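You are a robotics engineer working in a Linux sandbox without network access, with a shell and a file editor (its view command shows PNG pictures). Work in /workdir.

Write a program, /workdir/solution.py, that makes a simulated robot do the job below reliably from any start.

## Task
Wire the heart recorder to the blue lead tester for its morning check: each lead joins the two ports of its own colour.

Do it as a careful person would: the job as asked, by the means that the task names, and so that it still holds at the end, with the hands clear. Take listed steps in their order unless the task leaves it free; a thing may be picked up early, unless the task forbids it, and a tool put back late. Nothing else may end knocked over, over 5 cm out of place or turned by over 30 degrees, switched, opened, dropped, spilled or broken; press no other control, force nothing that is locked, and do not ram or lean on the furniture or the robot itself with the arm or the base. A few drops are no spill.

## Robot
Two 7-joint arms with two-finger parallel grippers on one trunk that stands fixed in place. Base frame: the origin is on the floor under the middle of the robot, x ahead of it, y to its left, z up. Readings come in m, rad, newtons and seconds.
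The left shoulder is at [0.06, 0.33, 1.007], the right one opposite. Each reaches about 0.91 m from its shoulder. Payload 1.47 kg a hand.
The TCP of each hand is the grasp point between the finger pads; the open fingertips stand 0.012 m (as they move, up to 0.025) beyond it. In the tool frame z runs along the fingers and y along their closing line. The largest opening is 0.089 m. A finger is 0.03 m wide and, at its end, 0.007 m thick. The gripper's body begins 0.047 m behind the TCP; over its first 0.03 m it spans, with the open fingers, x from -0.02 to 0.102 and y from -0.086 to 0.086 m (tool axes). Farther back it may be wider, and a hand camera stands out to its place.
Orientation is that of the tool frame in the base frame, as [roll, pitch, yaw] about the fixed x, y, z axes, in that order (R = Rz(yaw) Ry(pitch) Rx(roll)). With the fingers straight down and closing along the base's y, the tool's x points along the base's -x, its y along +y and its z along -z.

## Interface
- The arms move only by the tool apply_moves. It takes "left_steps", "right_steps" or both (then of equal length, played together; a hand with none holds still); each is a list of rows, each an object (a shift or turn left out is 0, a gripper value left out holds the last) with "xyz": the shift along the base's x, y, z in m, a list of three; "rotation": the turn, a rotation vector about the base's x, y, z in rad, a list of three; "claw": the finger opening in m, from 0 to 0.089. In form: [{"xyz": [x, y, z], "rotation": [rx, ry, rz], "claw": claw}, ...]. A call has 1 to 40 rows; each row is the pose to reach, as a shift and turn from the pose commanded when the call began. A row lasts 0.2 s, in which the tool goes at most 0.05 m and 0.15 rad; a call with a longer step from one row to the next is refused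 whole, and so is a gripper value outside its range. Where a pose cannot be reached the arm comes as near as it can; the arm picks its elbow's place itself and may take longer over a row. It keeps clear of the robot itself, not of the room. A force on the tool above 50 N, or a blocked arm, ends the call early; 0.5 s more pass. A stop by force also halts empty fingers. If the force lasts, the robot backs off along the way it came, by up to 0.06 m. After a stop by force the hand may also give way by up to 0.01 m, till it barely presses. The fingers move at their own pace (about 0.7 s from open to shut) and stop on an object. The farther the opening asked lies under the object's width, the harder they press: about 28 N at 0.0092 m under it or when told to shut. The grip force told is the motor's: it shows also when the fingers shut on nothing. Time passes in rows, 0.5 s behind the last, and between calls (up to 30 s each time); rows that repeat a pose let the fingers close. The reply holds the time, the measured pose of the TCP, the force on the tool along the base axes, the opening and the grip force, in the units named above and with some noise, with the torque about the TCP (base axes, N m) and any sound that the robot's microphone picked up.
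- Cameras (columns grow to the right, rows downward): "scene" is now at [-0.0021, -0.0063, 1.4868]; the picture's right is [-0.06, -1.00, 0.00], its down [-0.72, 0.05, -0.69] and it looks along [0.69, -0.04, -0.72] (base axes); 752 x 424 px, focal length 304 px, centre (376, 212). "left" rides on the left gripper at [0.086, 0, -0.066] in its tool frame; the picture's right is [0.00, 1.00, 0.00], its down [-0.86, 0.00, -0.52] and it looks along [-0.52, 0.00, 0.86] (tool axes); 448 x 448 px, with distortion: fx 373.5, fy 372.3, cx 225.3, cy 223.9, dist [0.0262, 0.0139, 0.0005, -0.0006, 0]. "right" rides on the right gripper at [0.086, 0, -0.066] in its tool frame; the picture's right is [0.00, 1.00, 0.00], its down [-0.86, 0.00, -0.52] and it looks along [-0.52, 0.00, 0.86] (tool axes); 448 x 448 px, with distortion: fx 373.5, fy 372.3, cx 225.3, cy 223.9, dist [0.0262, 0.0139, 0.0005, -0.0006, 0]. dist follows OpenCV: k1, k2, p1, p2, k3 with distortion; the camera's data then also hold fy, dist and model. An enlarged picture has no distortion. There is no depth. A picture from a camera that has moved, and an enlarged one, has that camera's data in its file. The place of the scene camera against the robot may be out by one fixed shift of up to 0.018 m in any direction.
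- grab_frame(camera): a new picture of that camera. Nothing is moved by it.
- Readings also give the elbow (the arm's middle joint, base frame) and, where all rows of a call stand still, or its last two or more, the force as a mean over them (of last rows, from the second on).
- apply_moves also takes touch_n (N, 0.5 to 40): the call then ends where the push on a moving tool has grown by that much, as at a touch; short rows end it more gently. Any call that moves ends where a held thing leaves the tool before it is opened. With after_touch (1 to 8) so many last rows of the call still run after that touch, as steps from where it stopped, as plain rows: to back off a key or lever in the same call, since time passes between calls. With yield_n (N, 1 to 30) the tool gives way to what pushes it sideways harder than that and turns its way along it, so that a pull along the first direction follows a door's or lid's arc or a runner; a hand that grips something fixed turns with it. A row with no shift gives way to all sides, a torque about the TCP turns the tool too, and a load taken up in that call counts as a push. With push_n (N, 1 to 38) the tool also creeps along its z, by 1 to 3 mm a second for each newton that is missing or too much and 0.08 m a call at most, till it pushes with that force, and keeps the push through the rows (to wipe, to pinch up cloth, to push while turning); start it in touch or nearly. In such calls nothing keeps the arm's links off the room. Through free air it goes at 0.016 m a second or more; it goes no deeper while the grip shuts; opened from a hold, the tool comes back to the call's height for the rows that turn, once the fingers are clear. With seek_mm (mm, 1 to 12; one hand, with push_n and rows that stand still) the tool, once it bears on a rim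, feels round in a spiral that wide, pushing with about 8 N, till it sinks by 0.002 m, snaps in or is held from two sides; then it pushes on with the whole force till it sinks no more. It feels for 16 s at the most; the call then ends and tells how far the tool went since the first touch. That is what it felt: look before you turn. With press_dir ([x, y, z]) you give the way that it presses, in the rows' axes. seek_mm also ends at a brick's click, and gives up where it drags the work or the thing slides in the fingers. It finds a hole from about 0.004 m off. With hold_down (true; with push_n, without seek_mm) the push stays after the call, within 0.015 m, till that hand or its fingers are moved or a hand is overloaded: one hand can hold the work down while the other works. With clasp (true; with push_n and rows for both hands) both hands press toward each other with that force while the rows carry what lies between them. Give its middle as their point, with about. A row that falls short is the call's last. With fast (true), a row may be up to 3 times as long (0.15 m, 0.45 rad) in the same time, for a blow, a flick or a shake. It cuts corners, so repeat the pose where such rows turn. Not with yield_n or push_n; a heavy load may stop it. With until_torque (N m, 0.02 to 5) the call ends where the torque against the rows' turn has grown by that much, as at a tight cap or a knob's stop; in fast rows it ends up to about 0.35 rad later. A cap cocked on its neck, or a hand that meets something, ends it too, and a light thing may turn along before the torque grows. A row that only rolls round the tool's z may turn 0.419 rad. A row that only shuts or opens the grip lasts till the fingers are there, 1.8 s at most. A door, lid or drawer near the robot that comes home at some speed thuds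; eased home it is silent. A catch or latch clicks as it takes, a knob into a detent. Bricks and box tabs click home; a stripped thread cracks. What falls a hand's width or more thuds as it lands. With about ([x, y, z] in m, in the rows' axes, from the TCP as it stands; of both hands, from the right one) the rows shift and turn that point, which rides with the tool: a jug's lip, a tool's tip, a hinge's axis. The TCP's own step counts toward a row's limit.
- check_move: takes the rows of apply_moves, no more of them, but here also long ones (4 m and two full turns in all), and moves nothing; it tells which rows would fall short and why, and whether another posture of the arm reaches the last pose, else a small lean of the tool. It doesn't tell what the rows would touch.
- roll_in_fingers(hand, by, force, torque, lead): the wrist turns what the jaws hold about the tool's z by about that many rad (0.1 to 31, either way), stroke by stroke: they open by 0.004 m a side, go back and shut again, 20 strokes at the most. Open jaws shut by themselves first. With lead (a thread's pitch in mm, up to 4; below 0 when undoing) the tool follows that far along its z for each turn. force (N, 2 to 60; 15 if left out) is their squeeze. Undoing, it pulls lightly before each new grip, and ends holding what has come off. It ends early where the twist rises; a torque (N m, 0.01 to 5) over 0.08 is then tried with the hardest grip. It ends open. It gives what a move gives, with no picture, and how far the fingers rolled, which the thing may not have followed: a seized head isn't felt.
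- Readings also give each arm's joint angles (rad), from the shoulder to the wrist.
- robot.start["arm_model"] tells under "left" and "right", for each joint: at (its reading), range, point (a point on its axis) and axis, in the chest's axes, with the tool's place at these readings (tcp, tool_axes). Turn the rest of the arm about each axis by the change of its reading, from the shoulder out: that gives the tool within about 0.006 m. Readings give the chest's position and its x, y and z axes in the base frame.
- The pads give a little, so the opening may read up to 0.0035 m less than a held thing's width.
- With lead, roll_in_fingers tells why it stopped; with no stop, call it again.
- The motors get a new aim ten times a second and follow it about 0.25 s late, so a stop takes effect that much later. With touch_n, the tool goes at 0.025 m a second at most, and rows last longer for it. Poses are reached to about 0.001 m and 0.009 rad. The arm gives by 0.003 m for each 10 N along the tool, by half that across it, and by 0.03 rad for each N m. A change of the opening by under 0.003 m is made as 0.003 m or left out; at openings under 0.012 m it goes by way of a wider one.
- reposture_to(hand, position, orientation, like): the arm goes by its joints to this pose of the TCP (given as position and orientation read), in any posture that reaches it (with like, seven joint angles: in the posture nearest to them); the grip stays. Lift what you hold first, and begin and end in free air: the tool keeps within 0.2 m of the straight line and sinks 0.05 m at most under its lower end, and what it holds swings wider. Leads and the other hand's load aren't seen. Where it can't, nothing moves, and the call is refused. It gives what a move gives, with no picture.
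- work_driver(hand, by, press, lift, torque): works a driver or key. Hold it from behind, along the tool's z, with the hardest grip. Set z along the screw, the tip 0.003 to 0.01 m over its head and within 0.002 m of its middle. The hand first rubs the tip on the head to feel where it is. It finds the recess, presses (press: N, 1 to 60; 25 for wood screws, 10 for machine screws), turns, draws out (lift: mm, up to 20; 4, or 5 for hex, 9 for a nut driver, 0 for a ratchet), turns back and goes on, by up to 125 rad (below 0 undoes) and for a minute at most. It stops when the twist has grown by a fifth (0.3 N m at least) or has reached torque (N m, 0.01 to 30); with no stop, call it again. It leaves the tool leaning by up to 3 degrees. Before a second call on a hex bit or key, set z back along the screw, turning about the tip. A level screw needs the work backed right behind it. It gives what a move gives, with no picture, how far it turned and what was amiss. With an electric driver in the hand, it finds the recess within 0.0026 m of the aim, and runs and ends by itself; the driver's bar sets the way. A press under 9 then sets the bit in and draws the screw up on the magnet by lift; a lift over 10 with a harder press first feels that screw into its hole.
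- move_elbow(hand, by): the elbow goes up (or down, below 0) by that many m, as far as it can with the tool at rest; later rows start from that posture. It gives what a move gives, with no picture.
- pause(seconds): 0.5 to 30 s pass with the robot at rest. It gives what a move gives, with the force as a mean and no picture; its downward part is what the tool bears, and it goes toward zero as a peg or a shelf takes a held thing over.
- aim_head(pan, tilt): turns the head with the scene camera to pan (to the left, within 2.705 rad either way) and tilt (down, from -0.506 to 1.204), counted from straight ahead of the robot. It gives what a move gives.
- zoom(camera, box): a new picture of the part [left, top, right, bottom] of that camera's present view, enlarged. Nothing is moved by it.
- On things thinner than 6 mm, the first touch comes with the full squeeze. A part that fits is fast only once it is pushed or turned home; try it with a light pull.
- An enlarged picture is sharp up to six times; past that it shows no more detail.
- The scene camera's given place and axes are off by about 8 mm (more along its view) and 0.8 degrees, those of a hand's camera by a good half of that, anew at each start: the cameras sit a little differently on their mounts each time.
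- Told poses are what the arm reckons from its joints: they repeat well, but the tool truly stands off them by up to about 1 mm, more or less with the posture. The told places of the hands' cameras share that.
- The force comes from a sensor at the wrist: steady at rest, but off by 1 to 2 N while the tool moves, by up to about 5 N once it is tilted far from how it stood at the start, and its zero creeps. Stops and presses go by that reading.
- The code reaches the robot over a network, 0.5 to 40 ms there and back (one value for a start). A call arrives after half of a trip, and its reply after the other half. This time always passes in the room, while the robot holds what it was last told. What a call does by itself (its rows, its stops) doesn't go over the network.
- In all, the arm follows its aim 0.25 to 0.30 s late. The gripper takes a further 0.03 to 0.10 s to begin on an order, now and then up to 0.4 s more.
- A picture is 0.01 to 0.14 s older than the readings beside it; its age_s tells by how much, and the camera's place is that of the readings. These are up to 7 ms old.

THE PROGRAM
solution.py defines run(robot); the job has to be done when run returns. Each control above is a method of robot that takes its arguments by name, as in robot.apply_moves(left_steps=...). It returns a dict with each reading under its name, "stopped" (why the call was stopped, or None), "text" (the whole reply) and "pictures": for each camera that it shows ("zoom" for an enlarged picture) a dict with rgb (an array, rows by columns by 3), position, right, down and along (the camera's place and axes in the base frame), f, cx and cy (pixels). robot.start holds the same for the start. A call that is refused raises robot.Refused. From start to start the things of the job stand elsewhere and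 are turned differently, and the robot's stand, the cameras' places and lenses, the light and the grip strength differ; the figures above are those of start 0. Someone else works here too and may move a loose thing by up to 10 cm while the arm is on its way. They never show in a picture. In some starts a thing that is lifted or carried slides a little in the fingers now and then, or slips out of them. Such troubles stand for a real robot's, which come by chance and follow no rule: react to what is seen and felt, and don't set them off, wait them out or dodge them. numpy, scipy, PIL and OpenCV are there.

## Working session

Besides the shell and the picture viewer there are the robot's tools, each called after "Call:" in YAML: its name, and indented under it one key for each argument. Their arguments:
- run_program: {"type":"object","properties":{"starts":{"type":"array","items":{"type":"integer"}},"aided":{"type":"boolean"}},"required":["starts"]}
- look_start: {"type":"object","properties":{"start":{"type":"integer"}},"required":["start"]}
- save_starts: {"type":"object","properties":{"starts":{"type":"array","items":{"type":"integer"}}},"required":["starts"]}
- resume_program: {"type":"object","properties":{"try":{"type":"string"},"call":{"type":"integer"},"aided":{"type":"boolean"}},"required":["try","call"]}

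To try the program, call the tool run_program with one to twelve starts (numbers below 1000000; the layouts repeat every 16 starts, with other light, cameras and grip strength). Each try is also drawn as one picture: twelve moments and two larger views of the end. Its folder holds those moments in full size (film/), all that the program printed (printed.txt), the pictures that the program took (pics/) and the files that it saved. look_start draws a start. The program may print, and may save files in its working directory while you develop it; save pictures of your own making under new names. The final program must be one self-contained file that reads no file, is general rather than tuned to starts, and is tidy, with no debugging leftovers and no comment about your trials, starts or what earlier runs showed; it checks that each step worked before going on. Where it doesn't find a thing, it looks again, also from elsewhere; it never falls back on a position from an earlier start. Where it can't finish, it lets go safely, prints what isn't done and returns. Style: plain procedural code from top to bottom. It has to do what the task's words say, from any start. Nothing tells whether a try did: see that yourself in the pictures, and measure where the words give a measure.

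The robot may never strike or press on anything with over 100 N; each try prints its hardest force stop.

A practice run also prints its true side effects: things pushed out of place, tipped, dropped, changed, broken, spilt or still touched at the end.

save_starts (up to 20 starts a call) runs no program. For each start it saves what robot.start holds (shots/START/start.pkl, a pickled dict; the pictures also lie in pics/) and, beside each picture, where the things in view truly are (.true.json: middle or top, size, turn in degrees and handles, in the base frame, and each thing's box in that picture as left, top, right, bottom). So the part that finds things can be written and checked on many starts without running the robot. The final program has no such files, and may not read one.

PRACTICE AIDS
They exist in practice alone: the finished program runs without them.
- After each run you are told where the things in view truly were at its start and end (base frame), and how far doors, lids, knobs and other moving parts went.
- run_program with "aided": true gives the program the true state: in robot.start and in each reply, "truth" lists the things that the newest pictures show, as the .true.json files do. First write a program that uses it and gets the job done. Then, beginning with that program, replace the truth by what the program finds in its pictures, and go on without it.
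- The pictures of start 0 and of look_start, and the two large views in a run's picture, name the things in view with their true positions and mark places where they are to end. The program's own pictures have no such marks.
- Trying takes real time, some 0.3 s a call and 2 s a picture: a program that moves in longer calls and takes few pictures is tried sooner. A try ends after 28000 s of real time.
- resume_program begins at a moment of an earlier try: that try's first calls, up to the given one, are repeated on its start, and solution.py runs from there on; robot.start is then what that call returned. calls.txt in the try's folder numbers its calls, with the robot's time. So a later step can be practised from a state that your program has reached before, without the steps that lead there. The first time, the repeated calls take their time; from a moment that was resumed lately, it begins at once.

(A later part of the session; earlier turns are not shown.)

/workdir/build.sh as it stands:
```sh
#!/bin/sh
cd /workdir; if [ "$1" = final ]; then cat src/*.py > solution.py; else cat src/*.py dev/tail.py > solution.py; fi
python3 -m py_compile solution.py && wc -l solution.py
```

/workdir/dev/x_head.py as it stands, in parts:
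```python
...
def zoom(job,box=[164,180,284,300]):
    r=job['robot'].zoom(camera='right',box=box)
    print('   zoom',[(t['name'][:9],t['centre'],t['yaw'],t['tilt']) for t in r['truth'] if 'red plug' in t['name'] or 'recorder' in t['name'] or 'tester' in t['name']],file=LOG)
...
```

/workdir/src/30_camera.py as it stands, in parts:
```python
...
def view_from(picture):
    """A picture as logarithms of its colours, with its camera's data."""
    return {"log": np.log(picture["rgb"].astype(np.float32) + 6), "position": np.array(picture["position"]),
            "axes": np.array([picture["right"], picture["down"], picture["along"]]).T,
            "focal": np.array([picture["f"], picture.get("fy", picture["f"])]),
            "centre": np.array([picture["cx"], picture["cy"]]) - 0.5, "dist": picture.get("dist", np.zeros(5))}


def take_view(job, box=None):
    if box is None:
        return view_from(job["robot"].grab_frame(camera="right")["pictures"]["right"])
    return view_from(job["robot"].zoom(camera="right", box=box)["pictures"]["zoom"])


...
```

```bash
cd /workdir; cat src/60_grasp*
```

```text
# ---------------------------------------------------------------- taking a plug up and laying it down

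def distance_to(box, points):
    """How far these points stay from a box, coming from above."""
    place, axes, low, high = box
    local = (points - place) @ axes
    return np.linalg.norm(np.maximum(np.maximum(low - local, 0) * [1, 1, 0], local - high), axis=1).min()


def clearance(job, points):
    return min(distance_to(box, points) for box in obstacles(job))


def tries_at(job, place, reach=0.012):
    """How often a go at this place, or at each of these, has come to nothing."""
    return sum(np.linalg.norm((place - tried)[..., :2], axis=-1) < reach for tried in job["tried"])


def plan_grasp(job, thing, twist, lean):
    """A grasp of a plug or of a stretch of cable, with the hand turned by `twist` against it.

    The cost grows with all that is in the way; from 100 on, the hand doesn't fit.
    """
    heading = (thing["heading"] + twist + np.pi) % (2 * np.pi) - np.pi
    axis, beside, _ = level_axes(thing["heading"]).T
    ahead, left, _ = level_axes(heading).T
    radius, backwards = thing["radius"], np.cos(twist) < 0
    square = radius == PLUG_RADIUS and np.cos(twist) > 0.9 and lean == LEAN
    pinch = np.r_[thing["middle"][:2], job["bench"]] - square * PINCH_BACK * axis
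    position = pinch - leaning(heading, lean) @ FINGER_CORNER
    opening = 2 * (radius / abs(np.cos(twist)) + 2 * radius * abs(np.tan(twist)) + 0.0035)
    room = clearance(job, position + hand_points(opening) @ leaning(heading, lean).T)
    flat = 0.01 * (lean == STEEP_LEAN)
    ground = grid(pinch + flat * ahead, steps(ahead, 0.007 + flat, 0.001), steps(left, opening / 2 + 0.008, 0.001))
    under_fingers = np.abs((ground - pinch) @ beside) > radius + 0.002
    clutter = np.maximum(clutter_at(thing["bench"], ground, thing["colour"])[under_fingers] - 0.3, 0).sum() / 8
    cost = (min(clutter, 8 + clutter / 4) + 5 * abs(np.sin(twist)) + 6 * (not square) + 14 * backwards + 2 * (lean != LEAN)
            + 150 * thing["span"] + 15 * min(tries_at(job, pinch), 3) + 300 * max(0, 0.012 - room) + 100 * (room < 0.003))
    return {"position": position, "heading": heading, "lean": lean, "opening": opening, "pinch": pinch, "radius": radius,
            "span": thing["span"], "backwards": backwards, "square": square, "clutter": clutter, "cost": cost}


def square_grasps(job, plug):
    return [plan_grasp(job, plug, twist, LEAN) for twist in SQUARE_TWISTS]


def all_grasps(job, thing):
    """Grasps from behind and from the front; a plug may also be taken steeply."""
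    ways = [(0, LEAN), (0, LOW_LEAN), (np.pi, LEAN)] + [(0, STEEP_LEAN), (np.pi, STEEP_LEAN)] * (thing["radius"] == PLUG_RADIUS)
    return [plan_grasp(job, thing, twist + turn, lean) for twist in TWISTS for turn, lean in ways]


def cable_grasps(job, benches, plug):
    """Grasps on the cable behind a plug; those on a coarser map cost more."""
    return [dict(grasp, cost=grasp["cost"] + 4000 * bench["step"])
            for bench in benches for stretch in stretches_behind(job, bench, plug) for grasp in all_grasps(job, stretch)]


def best_grasp(job, grasps):
    """The cheapest of these grasps that fits and is within the arm's reach, or None."""
    for grasp in sorted(grasps, key=lambda grasp: grasp["cost"])[:60]:
        if grasp["cost"] < 100 and can_sink_to(job, grasp["position"], grasp["heading"], grasp["lean"]):
            return grasp
    return None


def finger_reach(opening):
    """How far the fingers reach along the tool's z, less than when they hold a plug: they draw back as they open."""
    return -0.013 * (opening ** 2 - (2 * PLUG_RADIUS) ** 2) / WIDE_OPEN ** 2


def touch_down(job, depth):
    """Sink slowly till the fingers touch. Gives the height of their tips, or None if nothing was felt."""
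    if nudge(job, -depth * UP, step=0.0015, touch_n=2.5):
        return None
    position, tool = tool_pose(job)
    return position[2] + tool[2] @ (FINGER_CORNER + [0, 0, finger_reach(held_width(job))])


def bare_places(job, benches):
    """Places for the hand to touch the bench at, the barest first: clear of the devices, in reach and well apart."""
    spots = [(clutter_at(bench, grid(spot, steps([1, 0, 0], 0.012, 0.001), steps([0, 1, 0], 0.018, 0.001))).sum(), spot)
             for panel in job["panels"] for bench in benches
             for spot in grid(panel["middle"] - level_axes(panel["heading"])[:, 0] * 0.09, steps([1, 0, 0], 0.04, 0.01),
                              steps([0, 1, 0], 0.06, 0.01)).reshape(-1, 3)]
    places = []
    for _, spot in sorted(spots, key=lambda entry: entry[0])[:300]:
        place = np.r_[spot[:2], job["bench"] + FINGER_DROP]
        if (len(places) < 5 and all(np.linalg.norm(place - other) > 0.035 for other in places)
                and clearance(job, place + hand_points(0.02) @ leaning(0).T) > 0.02 and can_sink_to(job, place, 0)):
            places.append(place)
    return places


def feel_bench(job, benches):
    """Touch the bench till two places agree on its height. All that the camera saw stands higher or lower by what this shows."""
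    set_claw(job, 2 * PLUG_RADIUS)
    heights = []
    for place in bare_places(job, benches):
        if travel(job, place + HOVER * UP, 0):
            height = touch_down(job, 0.04) if nudge(job, (0.02 - HOVER) * UP, touch_n=3) else None
            nudge(job, HOVER * UP)
            heights = sorted(heights + [height] * (height is not None))
        if len(heights) > 1 and heights[1] - heights[0] < 0.0015:
            break
    else:
        return False
    lift = np.mean(heights[:2]) - job["bench"]
    job["bench"] += lift
    job["mount"][:3] += lift * UP @ benches[0]["view"]["axes"]
    for panel in job["panels"]:
        panel["middle"][2] += lift
    return True


def held_width(job):
    return job["reply"]["right_finger_gap"]


def take_hold(job, grasp):
    """Pinch a plug or a cable where it lies. Gives "firm" for a hold fit to plug with, "loose" for a lesser one, or None."""
    axes = leaning(grasp["heading"], grasp["lean"])
    set_claw(job, grasp["opening"])
    if not travel(job, grasp["position"] + HOVER * UP, grasp["heading"], grasp["lean"]):
        return None
    if not glide(job, grasp["position"] + 0.018 * UP, axes, touch_n=4):
        return None
    glide(job, grasp["position"] + 0.016 * UP, axes, rest=1)
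    height = touch_down(job, 0.022)
    if height is None or height > job["bench"] + 0.009:
        return None
    on_bench = height < job["bench"] + 0.002
    nudge(job, (finger_reach(grasp["opening"]) * axes[2, 2] + 0.0008) * UP)
    set_claw(job, 0)
    job["hang"] = tool_pose(job)[0][2] - height - PLUG_RADIUS
    if on_bench and grasp["radius"] == PLUG_RADIUS and held_width(job) > PLUG_WIDTHS[1]:
        on_bench = False
        set_claw(job, grasp["opening"])
        nudge(job, 0.0035 * UP)
        set_claw(job, 0)
    if held_width(job) < max(EMPTY_GAP, 2 * grasp["radius"] - 0.006):
        return None
    return "firm" if on_bench and grasp["square"] and holds_plug(job) else "loose"


def holds_plug(job):
    return PLUG_WIDTHS[0] < held_width(job) < PLUG_WIDTHS[1]


def let_go(job):
    """Open a little, draw the fingers out from under any cable and rise high enough to feel that none hangs on them."""
    set_claw(job, max(held_width(job), 2 * PLUG_RADIUS) + 0.008)
    nudge(job, tool_pose(job)[1] @ [0.005, 0, -0.031], touch_n=TAUT)
    for _ in range(3):
        if rise(job):
            return
        set_claw(job, 0.008)
        nudge(job, -0.03 * UP, touch_n=TAUT)
        nudge(job, -0.05 * tool_pose(job)[1][:, 2], touch_n=TAUT)
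    raise RuntimeError("a lead hangs on the hand")


def carry(job, position, heading):
    """Draw what is held out from under any cable, lift it clear of all in the way and take it to above a pose. Tells if it got there."""
    (here, tool), start, width = tool_pose(job), hand_heading(job), held_width(job)
    body = np.vstack([hand_points(2 * PLUG_RADIUS), steps([1, 0, 0], 0.045, 0.005) @ leaning(0) - FINGER_DROP * UP @ leaning(0)])
    for height in job["bench"] + np.array([0.085, 0.10, SAFE_HEIGHT]):
        path = [np.r_[(here + part * (position - here))[:2], height] + body @ leaning(start + part * (heading - start)).T
                for part in np.linspace(0, 1, 9)]
        if clearance(job, np.vstack(path)) > 0.012:
            break
    back = 0.002 * UP - 0.016 * level_axes(start)[:, 0]
    if here[2] < job["bench"] + FINGER_DROP + 0.01 and clearance(job, here + back + hand_points(width) @ tool.T) > 0.003:
        nudge(job, back, touch_n=TAUT)
    return (nudge(job, (height - tool_pose(job)[0][2]) * UP, step=0.01, touch_n=TAUT) and held_width(job) > width / 2
            and haul(job, np.r_[position[:2], height], heading) and held_width(job) > width / 2)


def spot_costs(job, benches, plug, spots, heading):
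    """How bad each spot is for this plug to lie on: among cables, with its own cable over another plug, or tried before."""
    axis, beside, _ = level_axes(heading).T
    ground = spots[:, None] + grid(-PINCH_BACK * axis, steps(axis, 0.02, 0.002), steps(beside, 0.02, 0.002)).reshape(-1, 3)
    costs = 30 * np.min([clutter_at(bench, ground, plug["colour"]).mean(1) for bench in benches], axis=0)
    trail = spots[:, None] + steps(axis, 0.07, 0.01) - 0.04 * axis
    for other in job["plugs"]:
        if other["colour"] != plug["colour"]:
            costs += 3 * np.clip(2 - np.linalg.norm(trail - other["middle"], axis=-1).min(1) / 0.015, 0, 1)
    return costs + 2 * tries_at(job, spots - PINCH_BACK * axis, 0.02)


def lay_choices(job, benches, plug, grasp):
    """Where to lay the held end of a lead, the best first: on a bare spot, a little outward of its port.

    Gives each as the plug's spot and heading, and as the hand's place and heading.
    """
    panel = panel_for(job, plug)
    side, (ahead, left, _) = outward(job, panel), level_axes(panel["heading"]).T
    origin = np.r_[panel["middle"][:2], job["bench"] + PLUG_RADIUS]
    goal = max(side * (plug["middle"] - origin) @ left + 0.02, side * (port_place(panel, plug["colour"]) - origin) @ left + 0.045)
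    spots = grid(origin - 0.11 * ahead + 0.03 * side * left, steps(ahead, 0.045, 0.0075), steps(left, 0.11, 0.01)).reshape(-1, 3)
    detours = 15 * np.abs(side * (spots - origin) @ left - goal) + 5 * np.abs((spots - plug["middle"]) @ ahead)
    choices = []
    for turn, awkward in ((40, 0), (65, 0), (90, 0), (15, 2), (105, 2), (120, 4)):
        heading = panel["heading"] + side * np.radians(turn)
        hand = heading - side * np.pi * grasp["backwards"]
        pinches = spots - grasp["span"] * level_axes(heading)[:, 0] - PLUG_RADIUS * UP
        strain = np.maximum(np.linalg.norm(pinches - lead_root(job, plug["colour"]), axis=1) + grasp["span"] - SLACK_SPAN, 0)
        costs = spot_costs(job, benches, plug, spots, heading) + detours + 80 * strain + awkward + 0.5 * abs(hand - grasp["heading"])
        for cost, spot, pinch, place in zip(costs, spots, pinches, pinches - leaning(hand) @ FINGER_CORNER):
            if spot[0] > job["edge"] + 0.035 and pinch[0] > job["edge"] + 0.02:
                choices.append((cost, spot, heading, place, hand))
    return [choice[1:] for choice in sorted(choices, key=lambda choice: choice[0])]


def lay_down(job, benches, plug, grasp):
    """Lay the held end of a lead where the hand gets to now, and can take its plug squarely afterwards."""
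    out_of_reach = []
    for spot, heading, position, hand in lay_choices(job, benches, plug, grasp):
        if any(way == heading and np.linalg.norm(place - spot) < 0.018 for place, way in out_of_reach):
            continue
        later = np.r_[spot[:2], job["bench"] + FINGER_DROP] - BODY_AHEAD * level_axes(heading)[:, 0]
        if all(clearance(job, place + hand_points(0.02) @ leaning(way).T) > 0.015 for place, way in ((position, hand), (later, heading))):
            if can_sink_to(job, position, hand) and can_sink_to(job, later, heading):
                carry(job, position, hand)
                break
            out_of_reach.append((spot, heading))
    put_down(job)


def draw_along(job, plug, grasp):
    """Draw a cable that is held far from its plug away from there and to the front, without stretching it from its root."""
    root, pinch = lead_root(job, plug["colour"]), grasp["pinch"]
    pinches = grid(pinch, steps([1, 0, 0], 0.14, 0.02), steps([0, 1, 0], 0.14, 0.02)).reshape(-1, 3)
    pinches = pinches[(pinches[:, 0] > job["edge"] + 0.025) & (pinches[:, 0] < between_panels(job)[0] - 0.08)]
    pulls = np.linalg.norm(pinches - plug["middle"], axis=1) - np.linalg.norm(pinch - plug["middle"])
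    strain = np.maximum(np.linalg.norm(pinches - root, axis=1) - max(SLACK_SPAN - grasp["span"], np.linalg.norm(pinch - root)), 0)
    costs = np.abs(pulls - 0.09) + 5 * strain + 0.4 * pinches[:, 0]
    for goal, hand in itertools.product(pinches[np.argsort(costs)[:30]], (grasp["heading"], grasp["heading"] / 3)):
        position = goal - leaning(hand) @ FINGER_CORNER
        if clearance(job, position + hand_points(0.02) @ leaning(hand).T) > 0.015 and can_sink_to(job, position, hand):
            carry(job, position, hand)
            break
    put_down(job)


def put_down(job):
    """Sink till what is held or the fingers rest on something, and let go."""
    here, tool = tool_pose(job)
    place = off_wall(job, np.r_[here[:2], job["bench"] + FINGER_DROP], tool)
    if held_width(job) > EMPTY_GAP and place is not None:
        if glide(job, place + 0.015 * UP, tool, step=0.004, touch_n=4):
            touch_down(job, 0.016)
        nudge(job, 0.001 * UP)
    let_go(job)
```

```bash
cd /workdir; cat src/70_insert* src/80_run*; cat dev/tail.py
```

```text
# ---------------------------------------------------------------- plugging in

def port_axes(job, panel):
    """Columns: into the port, to the left and up, as the hand has them when it is rolled about the pin."""
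    return level_axes(panel["heading"]) @ Rotation.from_euler("x", job["roll"]).as_matrix()


def pin_place(job, panel, colour):
    """The tip of the held pin from the middle of a port, in those axes."""
    tcp = (tool_pose(job)[0] - port_place(panel, colour)) @ port_axes(job, panel)
    return tcp + [BODY_AHEAD + PIN_TIP, 0, -job["hang"]]


def pose_for_pin(job, panel, colour, pin):
    axes = port_axes(job, panel)
    return port_place(panel, colour) + axes @ (np.array(pin) - [BODY_AHEAD + PIN_TIP, 0, -job["hang"]]), axes @ leaning(0)


def move_pin(job, panel, colour, pin, **options):
    return glide(job, *pose_for_pin(job, panel, colour, pin), **options)


def before_port(job, distance):
    """A place of the pin on the way to its port. A rolled hand comes in from the free side."""
    return -distance, -0.7 * distance * job["roll"], 0


def room_beside(job, panel, position, axes):
    """How far the hand stays from the other device at this pose."""
    other = next(other for other in job["panels"] if other is not panel)
    return distance_to(device_box(other), position + hand_points(2 * PLUG_RADIUS) @ axes.T)


def roll_for(job, panel, colour):
    """How far the hand has to roll about the pin, away from the other device, to pass that on the way to this port."""
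    for roll in -outward(job, panel) * np.radians([0, 10, 20, 30, 38]):
        rolled = dict(job, roll=roll)
        pins = (before_port(rolled, 0.04), (-0.012, 0, 0), (0.002, 0, -0.009))
        if min(room_beside(job, panel, *pose_for_pin(rolled, panel, colour, pin)) for pin in pins) > 0.015:
            break
    return roll


def push_felt(job, panel):
    return (job["zero force"] - felt_force(job)) @ level_axes(panel["heading"])[:, 0]


def shift_for(job, panel, force, most=4):
    """The shift that brings the pin's push up to `most` N nearer to this force, and frees it of side loads."""
    axes = port_axes(job, panel)
    aside = (felt_force(job) - job["zero force"]) @ axes[:, 1:]
    return axes @ np.linalg.solve(STIFFNESS, np.r_[np.clip(force - push_felt(job, panel), -most, most), 0.7 * aside])


def press(job, panel, colour, force, limit):
    """Creep on till the pin pushes with this force, passes a depth or snaps home. Gives the depth reached."""
    for _ in range(10):
        if push_felt(job, panel) > force - 0.8 or pin_place(job, panel, colour)[0] > limit or job["snapped"] or not holds_plug(job):
            break
        nudge(job, shift_for(job, panel, force + 0.5), rest=2)
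    return pin_place(job, panel, colour)[0]


def ease_off(job, panel):
    nudge(job, shift_for(job, panel, 0, most=30), step=0.003, rest=2)


def can_twist(job, panel, colour, turn):
    """Whether the hand has room for this turn about the pin. One to the right swings the elbow toward the wall."""
    port, (position, tool) = port_place(panel, colour), tool_pose(job)
    about_pin = Rotation.from_rotvec(turn * level_axes(panel["heading"])[:, 0]).as_matrix()
    pose = port + about_pin @ (position - port), about_pin @ tool
    return (abs(job["roll"] + turn) < MOST_ROLL and room_beside(job, panel, *pose) > 0.002
            and (turn < 0 or follow(job, joint_angles(job), *pose) is not None))


def twist(job, panel, colour, force):
    """Twist the plug to and fro about its pin, pushing it on all the while, or pulling with a force below zero."""
    right = next((turn for turn in np.linspace(TWIST, 0, 10) if can_twist(job, panel, colour, turn)), 0)
    left = next((turn for turn in np.linspace(TWIST + (TWIST - right) / 3, 0, 10) if can_twist(job, panel, colour, -turn)), 0)
    ahead, shift = level_axes(panel["heading"])[:, 0], shift_for(job, panel, force)
    parts = np.minimum(np.arange(1, 41) / 38, 1)
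    turns = np.where(parts < 0.5, right, left) * np.sin(2 * np.pi * parts) * np.minimum(1, 4 * np.sin(np.pi * parts))
    rows = [{"xyz": (min(1, 8 * part) * shift + 0.0012 * part * np.sign(force) * ahead).tolist(), "rotation": (turn * ahead).tolist()}
            for part, turn in zip(parts, turns)]
    play(job, rows, about=(port_place(panel, colour) - tool_pose(job)[0]).tolist())


def work_in(job, panel, colour, force, limit, twists):
    """Push the pin on, twisting it where it sticks, till it passes a depth or snaps home. Gives the depth reached."""
    press(job, panel, colour, force, limit)
    for _ in range(twists):
        if job["snapped"] or pin_place(job, panel, colour)[0] > limit or not holds_plug(job):
            break
        twist(job, panel, colour, force)
    return pin_place(job, panel, colour)[0]


def face_port(job, panel, colour):
    """Bring the held plug in front of its port, and see exactly where that is. Tells if all is ready."""
    for _ in range(3):
        job["roll"] = roll_for(job, panel, colour)
        if not carry(job, pose_for_pin(job, panel, colour, before_port(job, 0.05))[0], panel["heading"]):
            return False
        view = take_view(job)
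        if not track_panel(job, [view], panel) and colour in refit_panel(job, [view], panel, colour):
            break
    else:
        return False
    if job["roll"] and not tow(job, tool_pose(job)[0], port_axes(job, panel) @ leaning(0), felt_force(job)):
        return False
    if not move_pin(job, panel, colour, before_port(job, 0.03), step=0.005, touch_n=4):
        return False
    nudge(job, (0, 0, 0), rest=2)
    job["zero force"] = felt_force(job)
    return holds_plug(job) and colour in refit_panel(job, [take_view(job)], panel, colour)


def find_hole(job, panel, colour):
    """Feel the face beside the hole, then try spots till the pin sinks in at once. Gives the face's depth, or None.

    A pin that creeps deeper from spot to spot is only giving way in the fingers.
    """
    beside = 0.0055 * outward(job, panel)
    if not move_pin(job, panel, colour, (-0.012, beside, 0), step=0.004, touch_n=3):
        return None
    if move_pin(job, panel, colour, (0.005, beside, 0), step=0.0015, touch_n=2.5):
        return None
    face = press(job, panel, colour, 3.5, 0.006)
    spots = [np.array([left, up + left % 0.003 / 2]) for left in np.arange(-2, 3) * 0.0015 for up in np.arange(-5, 6) * 0.0015]
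    spots.sort(key=lambda spot: np.linalg.norm(spot / [1, 2.2]))
    deepest = face
    for spot in spots[:13]:
        nudge(job, -0.0045 * level_axes(panel["heading"])[:, 0])
        move_pin(job, panel, colour, np.r_[face - 0.003, job["aim"] + spot], rest=1)
        move_pin(job, panel, colour, np.r_[face + 0.001, job["aim"] + spot], step=0.002, rest=2)
        depth = press(job, panel, colour, 4, face + 0.003)
        if depth > deepest + 0.0014:
            return face
        deepest = max(deepest, depth)
        if deepest > face + 0.0014 or not holds_plug(job):
            break
    return None


def grip_in_port(job):
    job["zero force"] = felt_force(job)
    nudge(job, (0, 0, 0), claw=0)
    nudge(job, (0, 0, 0), rest=2)


def regrip(job, panel, shift):
    """Leave the plug in its port and take it again, shifted: ahead, to the left and up."""
    ease_off(job, panel)
    set_claw(job, 2 * PLUG_RADIUS + 0.007)
    nudge(job, port_axes(job, panel) @ shift, rest=2)
    grip_in_port(job)


def push_home(job, panel, colour):
    """Work a plug that its port already holds on till it snaps home. Tells if it did.

    For that the hand takes it deeper and farther back, clear of the face. Where that isn't enough,
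    it tries a lighter push, in case the device gave way, and then a harder one. A last twist seats it fully.
    """
    shift = [min(0.002 - pin_place(job, panel, colour)[0], -0.004), 0, -0.009]
    for force in (PUSH, PUSH - 3, PUSH + 2):
        if not job["snapped"] and holds_plug(job):
            regrip(job, panel, shift)
            work_in(job, panel, colour, force, pin_place(job, panel, colour)[0] + 0.011, 7)
            shift = [-0.003, 0, 0]
    if job["snapped"] and holds_plug(job):
        twist(job, panel, colour, PUSH - 2)
    return job["snapped"]


def draw_out(job, panel, colour):
    """Draw a plug that won't go home out again, no harder than it was pushed. Tells if it came out."""
    regrip(job, panel, [0, 0, 0])
    free = pin_place(job, panel, colour)[0] - 0.02
    for _ in range(24):
        if pin_place(job, panel, colour)[0] < free or not holds_plug(job):
            break
        if push_felt(job, panel) > 1.5 - PUSH:
            nudge(job, shift_for(job, panel, -PUSH), rest=2)
        else:
            twist(job, panel, colour, -PUSH)
    return holds_plug(job) and pin_place(job, panel, colour)[0] < free


def plug_in(job, panel, colour):
    """Put the held plug into its port and let go. Where it doesn't go home, back off with it at first. Tells if it is in."""
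    if not face_port(job, panel, colour):
        return False
    job["snapped"] = False
    face = find_hole(job, panel, colour)
    hole = pin_place(job, panel, colour)[1:]
    if (face is None or work_in(job, panel, colour, PUSH, face + 0.006, 3) < face + 0.0045
            or np.linalg.norm(pin_place(job, panel, colour)[1:] - hole) > 0.0035):
        nudge(job, -0.016 * level_axes(panel["heading"])[:, 0], step=0.004)
        move_pin(job, panel, colour, before_port(job, 0.03), touch_n=TAUT)
        return False
    if push_home(job, panel, colour):
        job["aim"] += np.clip(hole - job["aim"], -0.002, 0.002) / 3
    elif tries_at(job, port_place(panel, colour)) < 2 and draw_out(job, panel, colour):
        nudge(job, port_axes(job, panel) @ before_port(job, 0.02), touch_n=TAUT)
        return False
    panel["plugged"][colour] = job["snapped"]
    ease_off(job, panel)
    let_go(job)
    return True


def reseat(job, panel, colour):
    """Take a plug that stands in its port but may be loose, and push it home."""
    job["hang"], job["snapped"], panel["plugged"][colour] = FINGER_DROP - PLUG_RADIUS, False, False
    job["roll"] = roll_for(job, panel, colour)
    set_claw(job, 2 * PLUG_RADIUS + 0.007)
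    if not travel(job, pose_for_pin(job, panel, colour, before_port(job, 0.04))[0] + 0.06 * UP, panel["heading"]):
        return
    views = [take_view(job)]
    track_panel(job, views, panel)
    refit_panel(job, views, panel)
    if all(move_pin(job, panel, colour, pin, step=0.005, rest=2, touch_n=4) for pin in ((-0.005, 0, 0.03), (0.002, *job["aim"]))):
        grip_in_port(job)
        panel["plugged"][colour] = push_home(job, panel, colour)
        ease_off(job, panel)
    let_go(job)


# ---------------------------------------------------------------- the job

def end_name(job, plug):
    return plug["colour"], panel_for(job, plug)["name"]


def hindrance(job, plug, other):
    """How much harder the other plug is to take once this one is in its port, with its cable hanging inward from there."""
    panel = panel_for(job, plug)
    if other["colour"] == plug["colour"] or panel_for(job, other) is not panel:
        return 0
    before = min(grasp["cost"] for grasp in square_grasps(job, other))
    panel["plugged"][plug["colour"]] = True
    after = min(grasp["cost"] for grasp in square_grasps(job, other))
    del panel["plugged"][plug["colour"]]
    beyond = outward(job, panel) * (other["middle"] - port_place(panel, plug["colour"]))[1]
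    return min(after - before, 20) + 10 * np.clip((0.06 - beyond) / 0.04, 0, 1)


def burden(job, plug):
    """Up to 1, how surely another loose end's cable lies on this plug: it would be lifted along and left hanging."""
    body = plug["middle"] + steps(level_axes(plug["heading"])[:, 0], 0.012, 0.004)
    gaps = [np.linalg.norm(body - point, axis=1).min() for other in job["plugs"] if other["colour"] != plug["colour"]
            for point, _ in trace_cable(other["bench"], other).values()]
    return np.clip((0.010 - min(gaps, default=1)) / 0.004, 0, 1)


def next_plug(job):
    """The plug to see to next, and whether it is only to be laid somewhere better.

    One device is wired before the other, since moving one end of a lead shifts its loose end, and inner ports before
    outer ones. Those plugs go first that can't be taken squarely where they lie, might fall off the bench, hinder the
    others least, lie on top and clear of cables, and gave no trouble before.
    """
    choices = []
    for plug in job["plugs"]:
        panel, grasp = panel_for(job, plug), best_grasp(job, square_grasps(job, plug))
        port, side = port_place(panel, plug["colour"]), outward(job, panel)
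        cost = 3 * job["goes"].count(end_name(job, plug)) + 6 * tries_at(job, plug["middle"]) + 15 * tries_at(job, port)
        cost += 40 * max(0, 0.45 - plug["score"]) - 40 * (panel is job["device"]) - 20 * plug["middle"][0]
        cost += 40 * side * (port - panel["middle"])[1] - 15 * np.clip((job["edge"] + 0.04 - plug["middle"][0]) / 0.02, 0, 1)
        cost -= 25 * abs(roll_for(job, panel, plug["colour"]))
        if grasp is None:
            choices.append((cost - 15, plug, False))
            continue
        harms = [hindrance(job, plug, other) for other in job["plugs"]]
        cost += min(grasp["clutter"], 10) / 2 + sum(harms)
        other = job["plugs"][np.argmax(harms)]
        if max(harms) > 6 and side * (port_place(panel, other["colour"]) - port)[1] > 0 and job["goes"].count(end_name(job, other)) < 3:
            choices.append((cost, other, True))
        else:
            choices.append((cost + sum(harms), plug, False))
    return min(choices, key=lambda choice: choice[0] + 28 * burden(job, choice[1]))[1:]


def move_end(job, benches, plug, grasp, aside):
    """Take an end of a lead. Plug it in if the hold is firm, or else lay it somewhere better."""
    panel, hold = panel_for(job, plug), take_hold(job, grasp)
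    if hold == "firm" and not aside:
        if plug_in(job, panel, plug["colour"]):
            return
        job["tried"].append(port_place(panel, plug["colour"]))
    job["tried"].append(grasp["pinch"])
    if hold is None:
        let_go(job)
    elif grasp["span"] > 0.092:
        draw_along(job, plug, grasp)
    else:
        lay_down(job, benches, plug, grasp)


def handle(job, benches, plug, grasps, aside):
    """Move an end of a lead by the best of these grasps. If its other end is heard to pop loose, push that home again."""
    grasp = best_grasp(job, grasps)
    if grasp is None:
        job["tried"].append(plug["middle"])
        return
    holders = [panel for panel in job["panels"] if plug["colour"] in panel["plugged"]]
    job["popped"] = False
    move_end(job, benches, plug, grasp, aside)
    if holders and job["popped"]:
        reseat(job, holders[0], plug["colour"])


def see_to_plug(job, benches, seen, aside):
    """One go at a plug: look at it closely and take it by its body, or else by its cable."""
    job["device"] = panel_for(job, seen)
    job["goes"].append(end_name(job, seen))
    plug = look_closely(job, seen)
    if plug is not None:
        handle(job, benches, plug, all_grasps(job, plug) + cable_grasps(job, [plug["bench"]] + benches, plug), aside)
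    elif tries_at(job, seen["middle"]) % 2:
        handle(job, benches, seen, cable_grasps(job, benches, seen), aside)
    if plug is None:
        job["tried"].append(seen["middle"])


def draw_into_view(job, benches, colour):
    """Take a lead whose plug doesn't show by the farthest stretch of its cable, and draw that into the open."""
    stretches, root = [stretch for bench in benches for stretch in find_stretches(bench, colour)], lead_root(job, colour)
    if stretches:
        end = max(stretches, key=lambda stretch: np.linalg.norm(stretch["middle"] - root))
        heading = end["heading"] + np.pi * ((end["middle"] - root) @ level_axes(end["heading"])[:, 0] < 0)
        plug = dict(end, middle=end["middle"] + 0.03 * level_axes(heading)[:, 0], heading=heading)
        handle(job, benches, plug, cable_grasps(job, benches, plug), True)


def wire_leads(job):
    """Look, see to one plug and look again, till every port shows its plug."""
    for turn in range(40):
        benches = survey(job, NEAR_STATIONS)
        views = [bench["view"] for bench in benches]
        for panel in job["panels"]:
            panel["plugged"] = {colour: home for colour, home in panel["plugged"].items() if sits_in_port(job, views, panel, colour)}
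        colours = [colour for colour in COLOURS if open_panels(job, colour)]
        if not colours:
            return
        job["plugs"] = loose_plugs(job, benches)
        if len(job["plugs"]) < sum(len(open_panels(job, colour)) for colour in colours):
            benches += survey(job, FAR_STATIONS)
            job["plugs"] = loose_plugs(job, benches)
        if job["plugs"]:
            see_to_plug(job, benches, *next_plug(job))
        else:
            draw_into_view(job, benches, colours[turn % len(colours)])


def report(job):
    left_over = [f"the {colour} lead isn't {'snapped home ' * (colour in panel['plugged'])}in the {panel['name']}"
                 for panel in job["panels"] for colour in COLOURS if not panel["plugged"].get(colour)]
    print("Not done: " + "; ".join(left_over) + "." if left_over else "Done: each lead joins the two ports of its colour.")


def run(robot):
    job = {"robot": robot, "reply": robot.start, "right bound": -0.40, "mount": np.zeros(6), "bench": USUAL_BENCH,
           "hang": FINGER_DROP - PLUG_RADIUS, "aim": np.zeros(2), "plugs": [], "tried": [], "goes": [], "device": None,
           "snapped": False, "popped": False}
    ready_arms(job)
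    if not (find_panels(job) or find_panels(job)):
        print("Not done: the two rows of ports weren't found, and no lead is plugged in.")
        return
    benches = survey(job, NEAR_STATIONS)
    if not feel_bench(job, benches):
        print("Not done: the bench wasn't felt where it was seen, and no lead is plugged in.")
        return
    job["edge"] = front_edge(job, benches)
    try:
        wire_leads(job)
    except (robot.Refused, RuntimeError) as trouble:
        print(f"Stopped early: {trouble}.")
        set_claw(job, held_width(job) + 0.01)
    report(job)


# ---- development logging
import pickle as _pk, time as _tm, traceback as _tb
_LOG=open('log.txt','w'); _VIEWS=[]; _D=[0]; _N=[0]
def _f(v):
    if isinstance(v,dict): return '{'+', '.join('%s:%s'%(k,_f(x)) for k,x in v.items() if k in('colour','middle','heading','score','cost','clutter','opening','backwards','lean','radius','pinch','name','position'))+'}'
    if isinstance(v,np.ndarray): return str(np.round(v,4).tolist()) if v.size<8 else 'arr'
    if isinstance(v,(float,np.floating)): return '%.4f'%v
    if isinstance(v,(list,tuple)): return '['+', '.join(_f(x) for x in v)+']'
    return str(v)
def _w(*a):
    print('  '*_D[0]+' '.join(map(str,a)),file=_LOG); _LOG.flush()
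def _wrap(name,args=True):
    fn=globals()[name]
    def g(job,*a,**k):
        _w('>',name,*[_f(x) for x in a if args],'#%d t=%.1f'%(_N[0],job['reply']['time_s'])); _D[0]+=1
        try: r=fn(job,*a,**k)
        finally: _D[0]-=1
        _w('<',name,_f(r) if name!='survey' else len(r))
        if name in('find_panels','feel_bench'): _w('  state',_f(job['mount']*1000),_f(job['bench']),_f(job.get('panels',[])))
        if name=='take_hold': _w('  hang',_f(job.get('hang')),'gap',held_width(job))
        if name=='take_hold': _w('  joints',np.round(job['reply']['right_joint angles'],2).tolist())
        if name=='plug_in': _w('  aim',_f(job['aim']*1000),'joints',np.round(job['reply']['right_joint angles'],2).tolist())
        if name=='press': _w('  pin',np.round(pin_place(job,a[0],a[1])*1000,1).tolist(),'F',np.round((felt_force(job)-job['zero force'])@level_axes(a[0]['heading']),1).tolist())
        return r
    globals()[name]=g
def _wrap1(name):
    fn=globals()[name]
    def g(job,*a,**k):
        r=fn(job,*a,**k); _w('=',name,_f(r),*([_f(a[1])] if name in('refit_panel','track_panel') else []),*(['d=%.4f'%(r-job['bench'])] if name=='touch_down' and r else [])); return r
    globals()[name]=g
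for _n in ('find_panels','survey','feel_bench','see_to_plug','draw_into_view','draw_out','lay_down','face_port','find_hole','push_home','plug_in','put_down','let_go','reseat','draw_along'): _wrap(_n,False)
for _n in ('look_closely','take_hold','carry'): _wrap(_n)
for _n in ('loose_plugs','touch_down','refit_panel','next_plug','front_edge'): _wrap1(_n)
_press=press
def press(job,panel,colour,force,limit):
    job['_trace']=(panel,colour,[])
    r=_press(job,panel,colour,force,limit); tr=job.pop('_trace')[2]
    _w('press %.1f lim %.1f ->'%(force,limit*1000),np.round(pin_place(job,panel,colour)*1000,1).tolist(),' '.join(tr)); return r
_twist=twist
def twist(job,panel,colour,force):
    _twist(job,panel,colour,force); _w('twist ->',np.round(pin_place(job,panel,colour)*1000,1).tolist(),np.round((felt_force(job)-job['zero force'])@level_axes(panel['heading']),1).tolist(),held_width(job),job['snapped'])
_regrip=regrip
def regrip(job,panel,shift):
    _regrip(job,panel,shift); _w('regrip',_f(shift),held_width(job),np.round((felt_force(job)-job['zero force'])@level_axes(panel['heading']),1).tolist())
_sits=sits_in_port
def sits_in_port(job,views,panel,colour):
    r=_sits(job,views,panel,colour)
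    if not r: _w('!! NOT IN PORT',panel['name'],colour)
    return r
_haul=haul
def haul(job,position,heading):
    job['_h']=[]; f=felt_force(job); r=_haul(job,position,heading); h=job.pop('_h')
    _w('haul' if r else '!! HAUL stopped',_f(position),_f(heading),'F0',np.round(f,1).tolist(),*h); return r
_rise=rise
def rise(job):
    job['_h']=[]; f=felt_force(job); r=_rise(job); h=job.pop('_h')
    _w('rise' if r else '!! RISE stopped','F0',np.round(f,1).tolist(),*h); return r
_tuck=tuck_elbow
def tuck_elbow(job,*a):
    n=_N[0]; j=joint_angles(job); _tuck(job,*a)
    if _N[0]-n>1: _w('!! big tuck #%d'%n,_N[0]-n,_f(a[0]),j.round(2).tolist(),joint_angles(job).round(2).tolist())
_off=off_wall
def off_wall(job,*a):
    r=_off(job,*a)
    if r is None or not np.allclose(r,a[0]): _w('!! detour #%d'%_N[0],_f(a[0]),_f(r))
    return r
_glide=glide
def glide(job,*a,**k):
    r=_glide(job,*a,**k)
    if '_h' in job:
        j=np.array(job['reply']['right_joint angles']); b=_bp(job,*a)
        job['_h'].append('| %s ho%.3f dj%.2f F%s'%('' if r else 'STOP',arm_places(job,j)[3],np.abs(b-j).max() if b is not None else -1,np.round(felt_force(job),1).tolist()))
    return r
_nudge=nudge
def nudge(job,*a,**k):
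    r=_nudge(job,*a,**k)
    if '_trace' in job:
        p,c,t=job['_trace']; t.append('%.1f:%.1f,%.1f,%.1f'%(pin_place(job,p,c)[0]*1000,*((felt_force(job)-job['zero force'])@level_axes(p['heading']))))
    return r
_track=track_panel
def track_panel(job,views,panel):
    b=panel['middle'].copy(); r=_track(job,views,panel)
    if r: _w('!! TRACK moved',_f(b),_f(panel))
    return r
_bp=best_posture
_hop=hop
def hop(job,*a):
    n=_N[0]; r=_hop(job,*a)
    if _N[0]-n>1: _w('!! high hop',_N[0]-n,r,_f(a[0]))
    return r
class _R:
    def __init__(s,rb): s.rb=rb; s.start=rb.start; s.Refused=rb.Refused
    def __getattr__(s,n):
        fn=getattr(s.rb,n)
        def g(**k):
            _N[0]+=1
            try: r=fn(**k)
            except s.rb.Refused as e: _w('!! REFUSED',n,e); raise
            if n in('grab_frame','zoom'):
                _VIEWS.append((_N[0],{k2:v for k2,v in list(r['pictures'].values())[0].items() if k2!='rgb'},r.get('truth'),{k2:_JOB[0].get(k2) for k2 in()} )); _w('pic',_N[0])
                if r.get('truth'): _w('  TRUTH',[(t['name'],t['centre'],t.get('yaw'),t.get('tilt')) for t in r['truth'] if 'plug' in t['name'] or 'tester' in t['name'] or 'recorder' in t['name']])
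            else:
                if 'right bound' in _JOB[0]:
                    ro=arm_places(_JOB[0],np.array(r['right_joint angles']))[3]
                    if ro<-0.035: _w('!! #%d ROOM %.3f'%(_N[0],ro),n,np.round(r['right_joint angles'],2).tolist())
                ex=[l for l in r['text'].split('\n') if any(w in l for w in('leant','out of reach','sound','heard','slid','left the','thud','click'))]
                if ex or (r['stopped'] and 'as was asked' not in r['stopped']): _w('!! #%d'%_N[0],n,r['right_position'],r['right_force'],r['right_finger_gap'],r['stopped'],ex)
            return r
        return g
_JOB=[{}]; _T0=_tm.time()
_wl=wire_leads
def wire_leads(job):
    _JOB[0]=job
    try: return _wl(job)
    finally:
        _pk.dump({k:v for k,v in job.items() if k not in('robot','reply')},open('job.pkl','wb'))
        _w('END t=%.1f calls=%d real=%.0f cpu=%.0f'%(job['reply']['time_s'],_N[0],_tm.time()-_T0,_tm.process_time()))
_run=run
def run(robot):
    try: _run(_R(robot))
    except Exception: _w(_tb.format_exc()); raise
```

```bash
cd /workdir; cp -r src src_v7; python3 - <<'E'
import glob,re
fs=sorted(glob.glob('src/*.py'))
for i,f in enumerate(fs):
    t=open(f).read().strip('\n')+'\n'
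    open(f,'w').write(('\n\n' if i else '')+t)
E
./build.sh final; python3 - <<'E'
import ast,re,collections
src=open('/workdir/solution.py').read()
tree=ast.parse(src)
names=collections.Counter(n.id for n in ast.walk(tree) if isinstance(n,ast.Name) and isinstance(n.ctx,ast.Load))
for n in tree.body:
    if isinstance(n,ast.FunctionDef):
        if not names[n.name]: print('unused fn',n.name)
        used={x.id for x in ast.walk(n) if isinstance(x,ast.Name) and isinstance(x.ctx,ast.Load)}
        st={x.id for x in ast.walk(n) if isinstance(x,ast.Name) and isinstance(x.ctx,ast.Store)}|{a.arg for a in n.args.args}
        for s in st-used-{'_'}: print('unused var',n.name,s)
    if isinstance(n,ast.Assign):
        for t in n.targets:
            if not names[t.id]: print('unused const',t.id)
print(max(map(len,src.split('\n'))), sum(len(l)>130 for l in src.split('\n')))
print(re.findall(r'\n\n\n\n',src))
E
grep -n "zoom\|box=" solution.py; ls dev; cat dev/mkr.py; nproc; df -h /workdir | tail -1
```

```text
1416 solution.py
unused fn run
138 15
[]
355:def take_view(job, box=None):
358:    return view_from(job["robot"].zoom(camera="right", box=box)["pictures"]["zoom"])
a.png
b.png
c1.py
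c2.py
c3.py
c4.py
c5.py
c6.py
c7.py
c8.py
c9.py
d1.py
d2.py
d3.py
d4.py
d5.py
d6.py
d7.py
d8.py
d9.py
dv.py
e1.py
e2.py
e3.py
e4.py
e5.py
e6.py
e7.py
e8.py
ed.py
exp_common.py
f1.py
f2.py
f3.py
f4.py
f5.py
f6.py
ik2.py
kin.py
lab.py
lay.py
m1.py
m2.py
mkr.py
mkx.py
mont.py
montage.py
near.py
o1.txt
o2.txt
p1.py
p2.py
p3.py
p4.py
p5.py
p6.py
p7.py
panels16.pkl
prof.py
pv.py
rb.py
scene0.png
scene1.png
seat.py
sol_030.py
sum.py
t1.py
t2.py
t3.py
t4.py
t5.py
t6.py
t7.py
t8.py
tail.py
util.py
x1.py
x10.py
x11.py
x12.py
x13.py
x14.py
x2.py
x20.py
x3.py
x4.py
x5.py
x6.py
x7.py
x8.py
x9.py
x_head.py
# mkr.py RUN 'python code that adjusts job' [experiment file]  -> solution.py for a resume
import pickle,glob,sys,base64
job=pickle.load(open('/workdir/runs/%s/job.pkl'%sys.argv[1],'rb')); job.update(plugs=[],tried=[],goes=[],popped=False); exec(sys.argv[2])
ARM=pickle.load(open('/workdir/shots/0/start.pkl','rb'))['arm_model']
src=''.join(open(f).read() for f in sorted(glob.glob('/workdir/src/*.py')))+open('/workdir/dev/tail.py').read()
src+='''
import base64
def experiment(job): wire_leads(job)
%s
def run(robot):
    job=_pk.loads(base64.b64decode(%r)); rb=_R(robot); rb.start=dict(robot.start,arm_model=%r); job.update(robot=rb,reply=robot.start); _JOB[0]=job
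    try: experiment(job); report(job)
    except Exception: _w(_tb.format_exc()); raise
'''%(open('/workdir/dev/'+sys.argv[3]).read() if len(sys.argv)>3 else '',base64.b64encode(pickle.dumps(job)),ARM)
open('/workdir/solution.py','w').write(src)
2
/dev/vda        252G  1.9G   80G   3% /
```

```bash
cd /workdir; python3 - <<'E'
f='src/30_camera.py'; t=open(f).read()
old='''def take_view(job, box=None):
    if box is None:
        return view_from(job["robot"].grab_frame(camera="right")["pictures"]["right"])
    return view_from(job["robot"].zoom(camera="right", box=box)["pictures"]["zoom"])
'''
new='''def take_view(job):
    return view_from(job["robot"].grab_frame(camera="right")["pictures"]["right"])
'''
assert old in t; open(f,'w').write(t.replace(old,new))
E
./build.sh
```

```text
1537 solution.py
```

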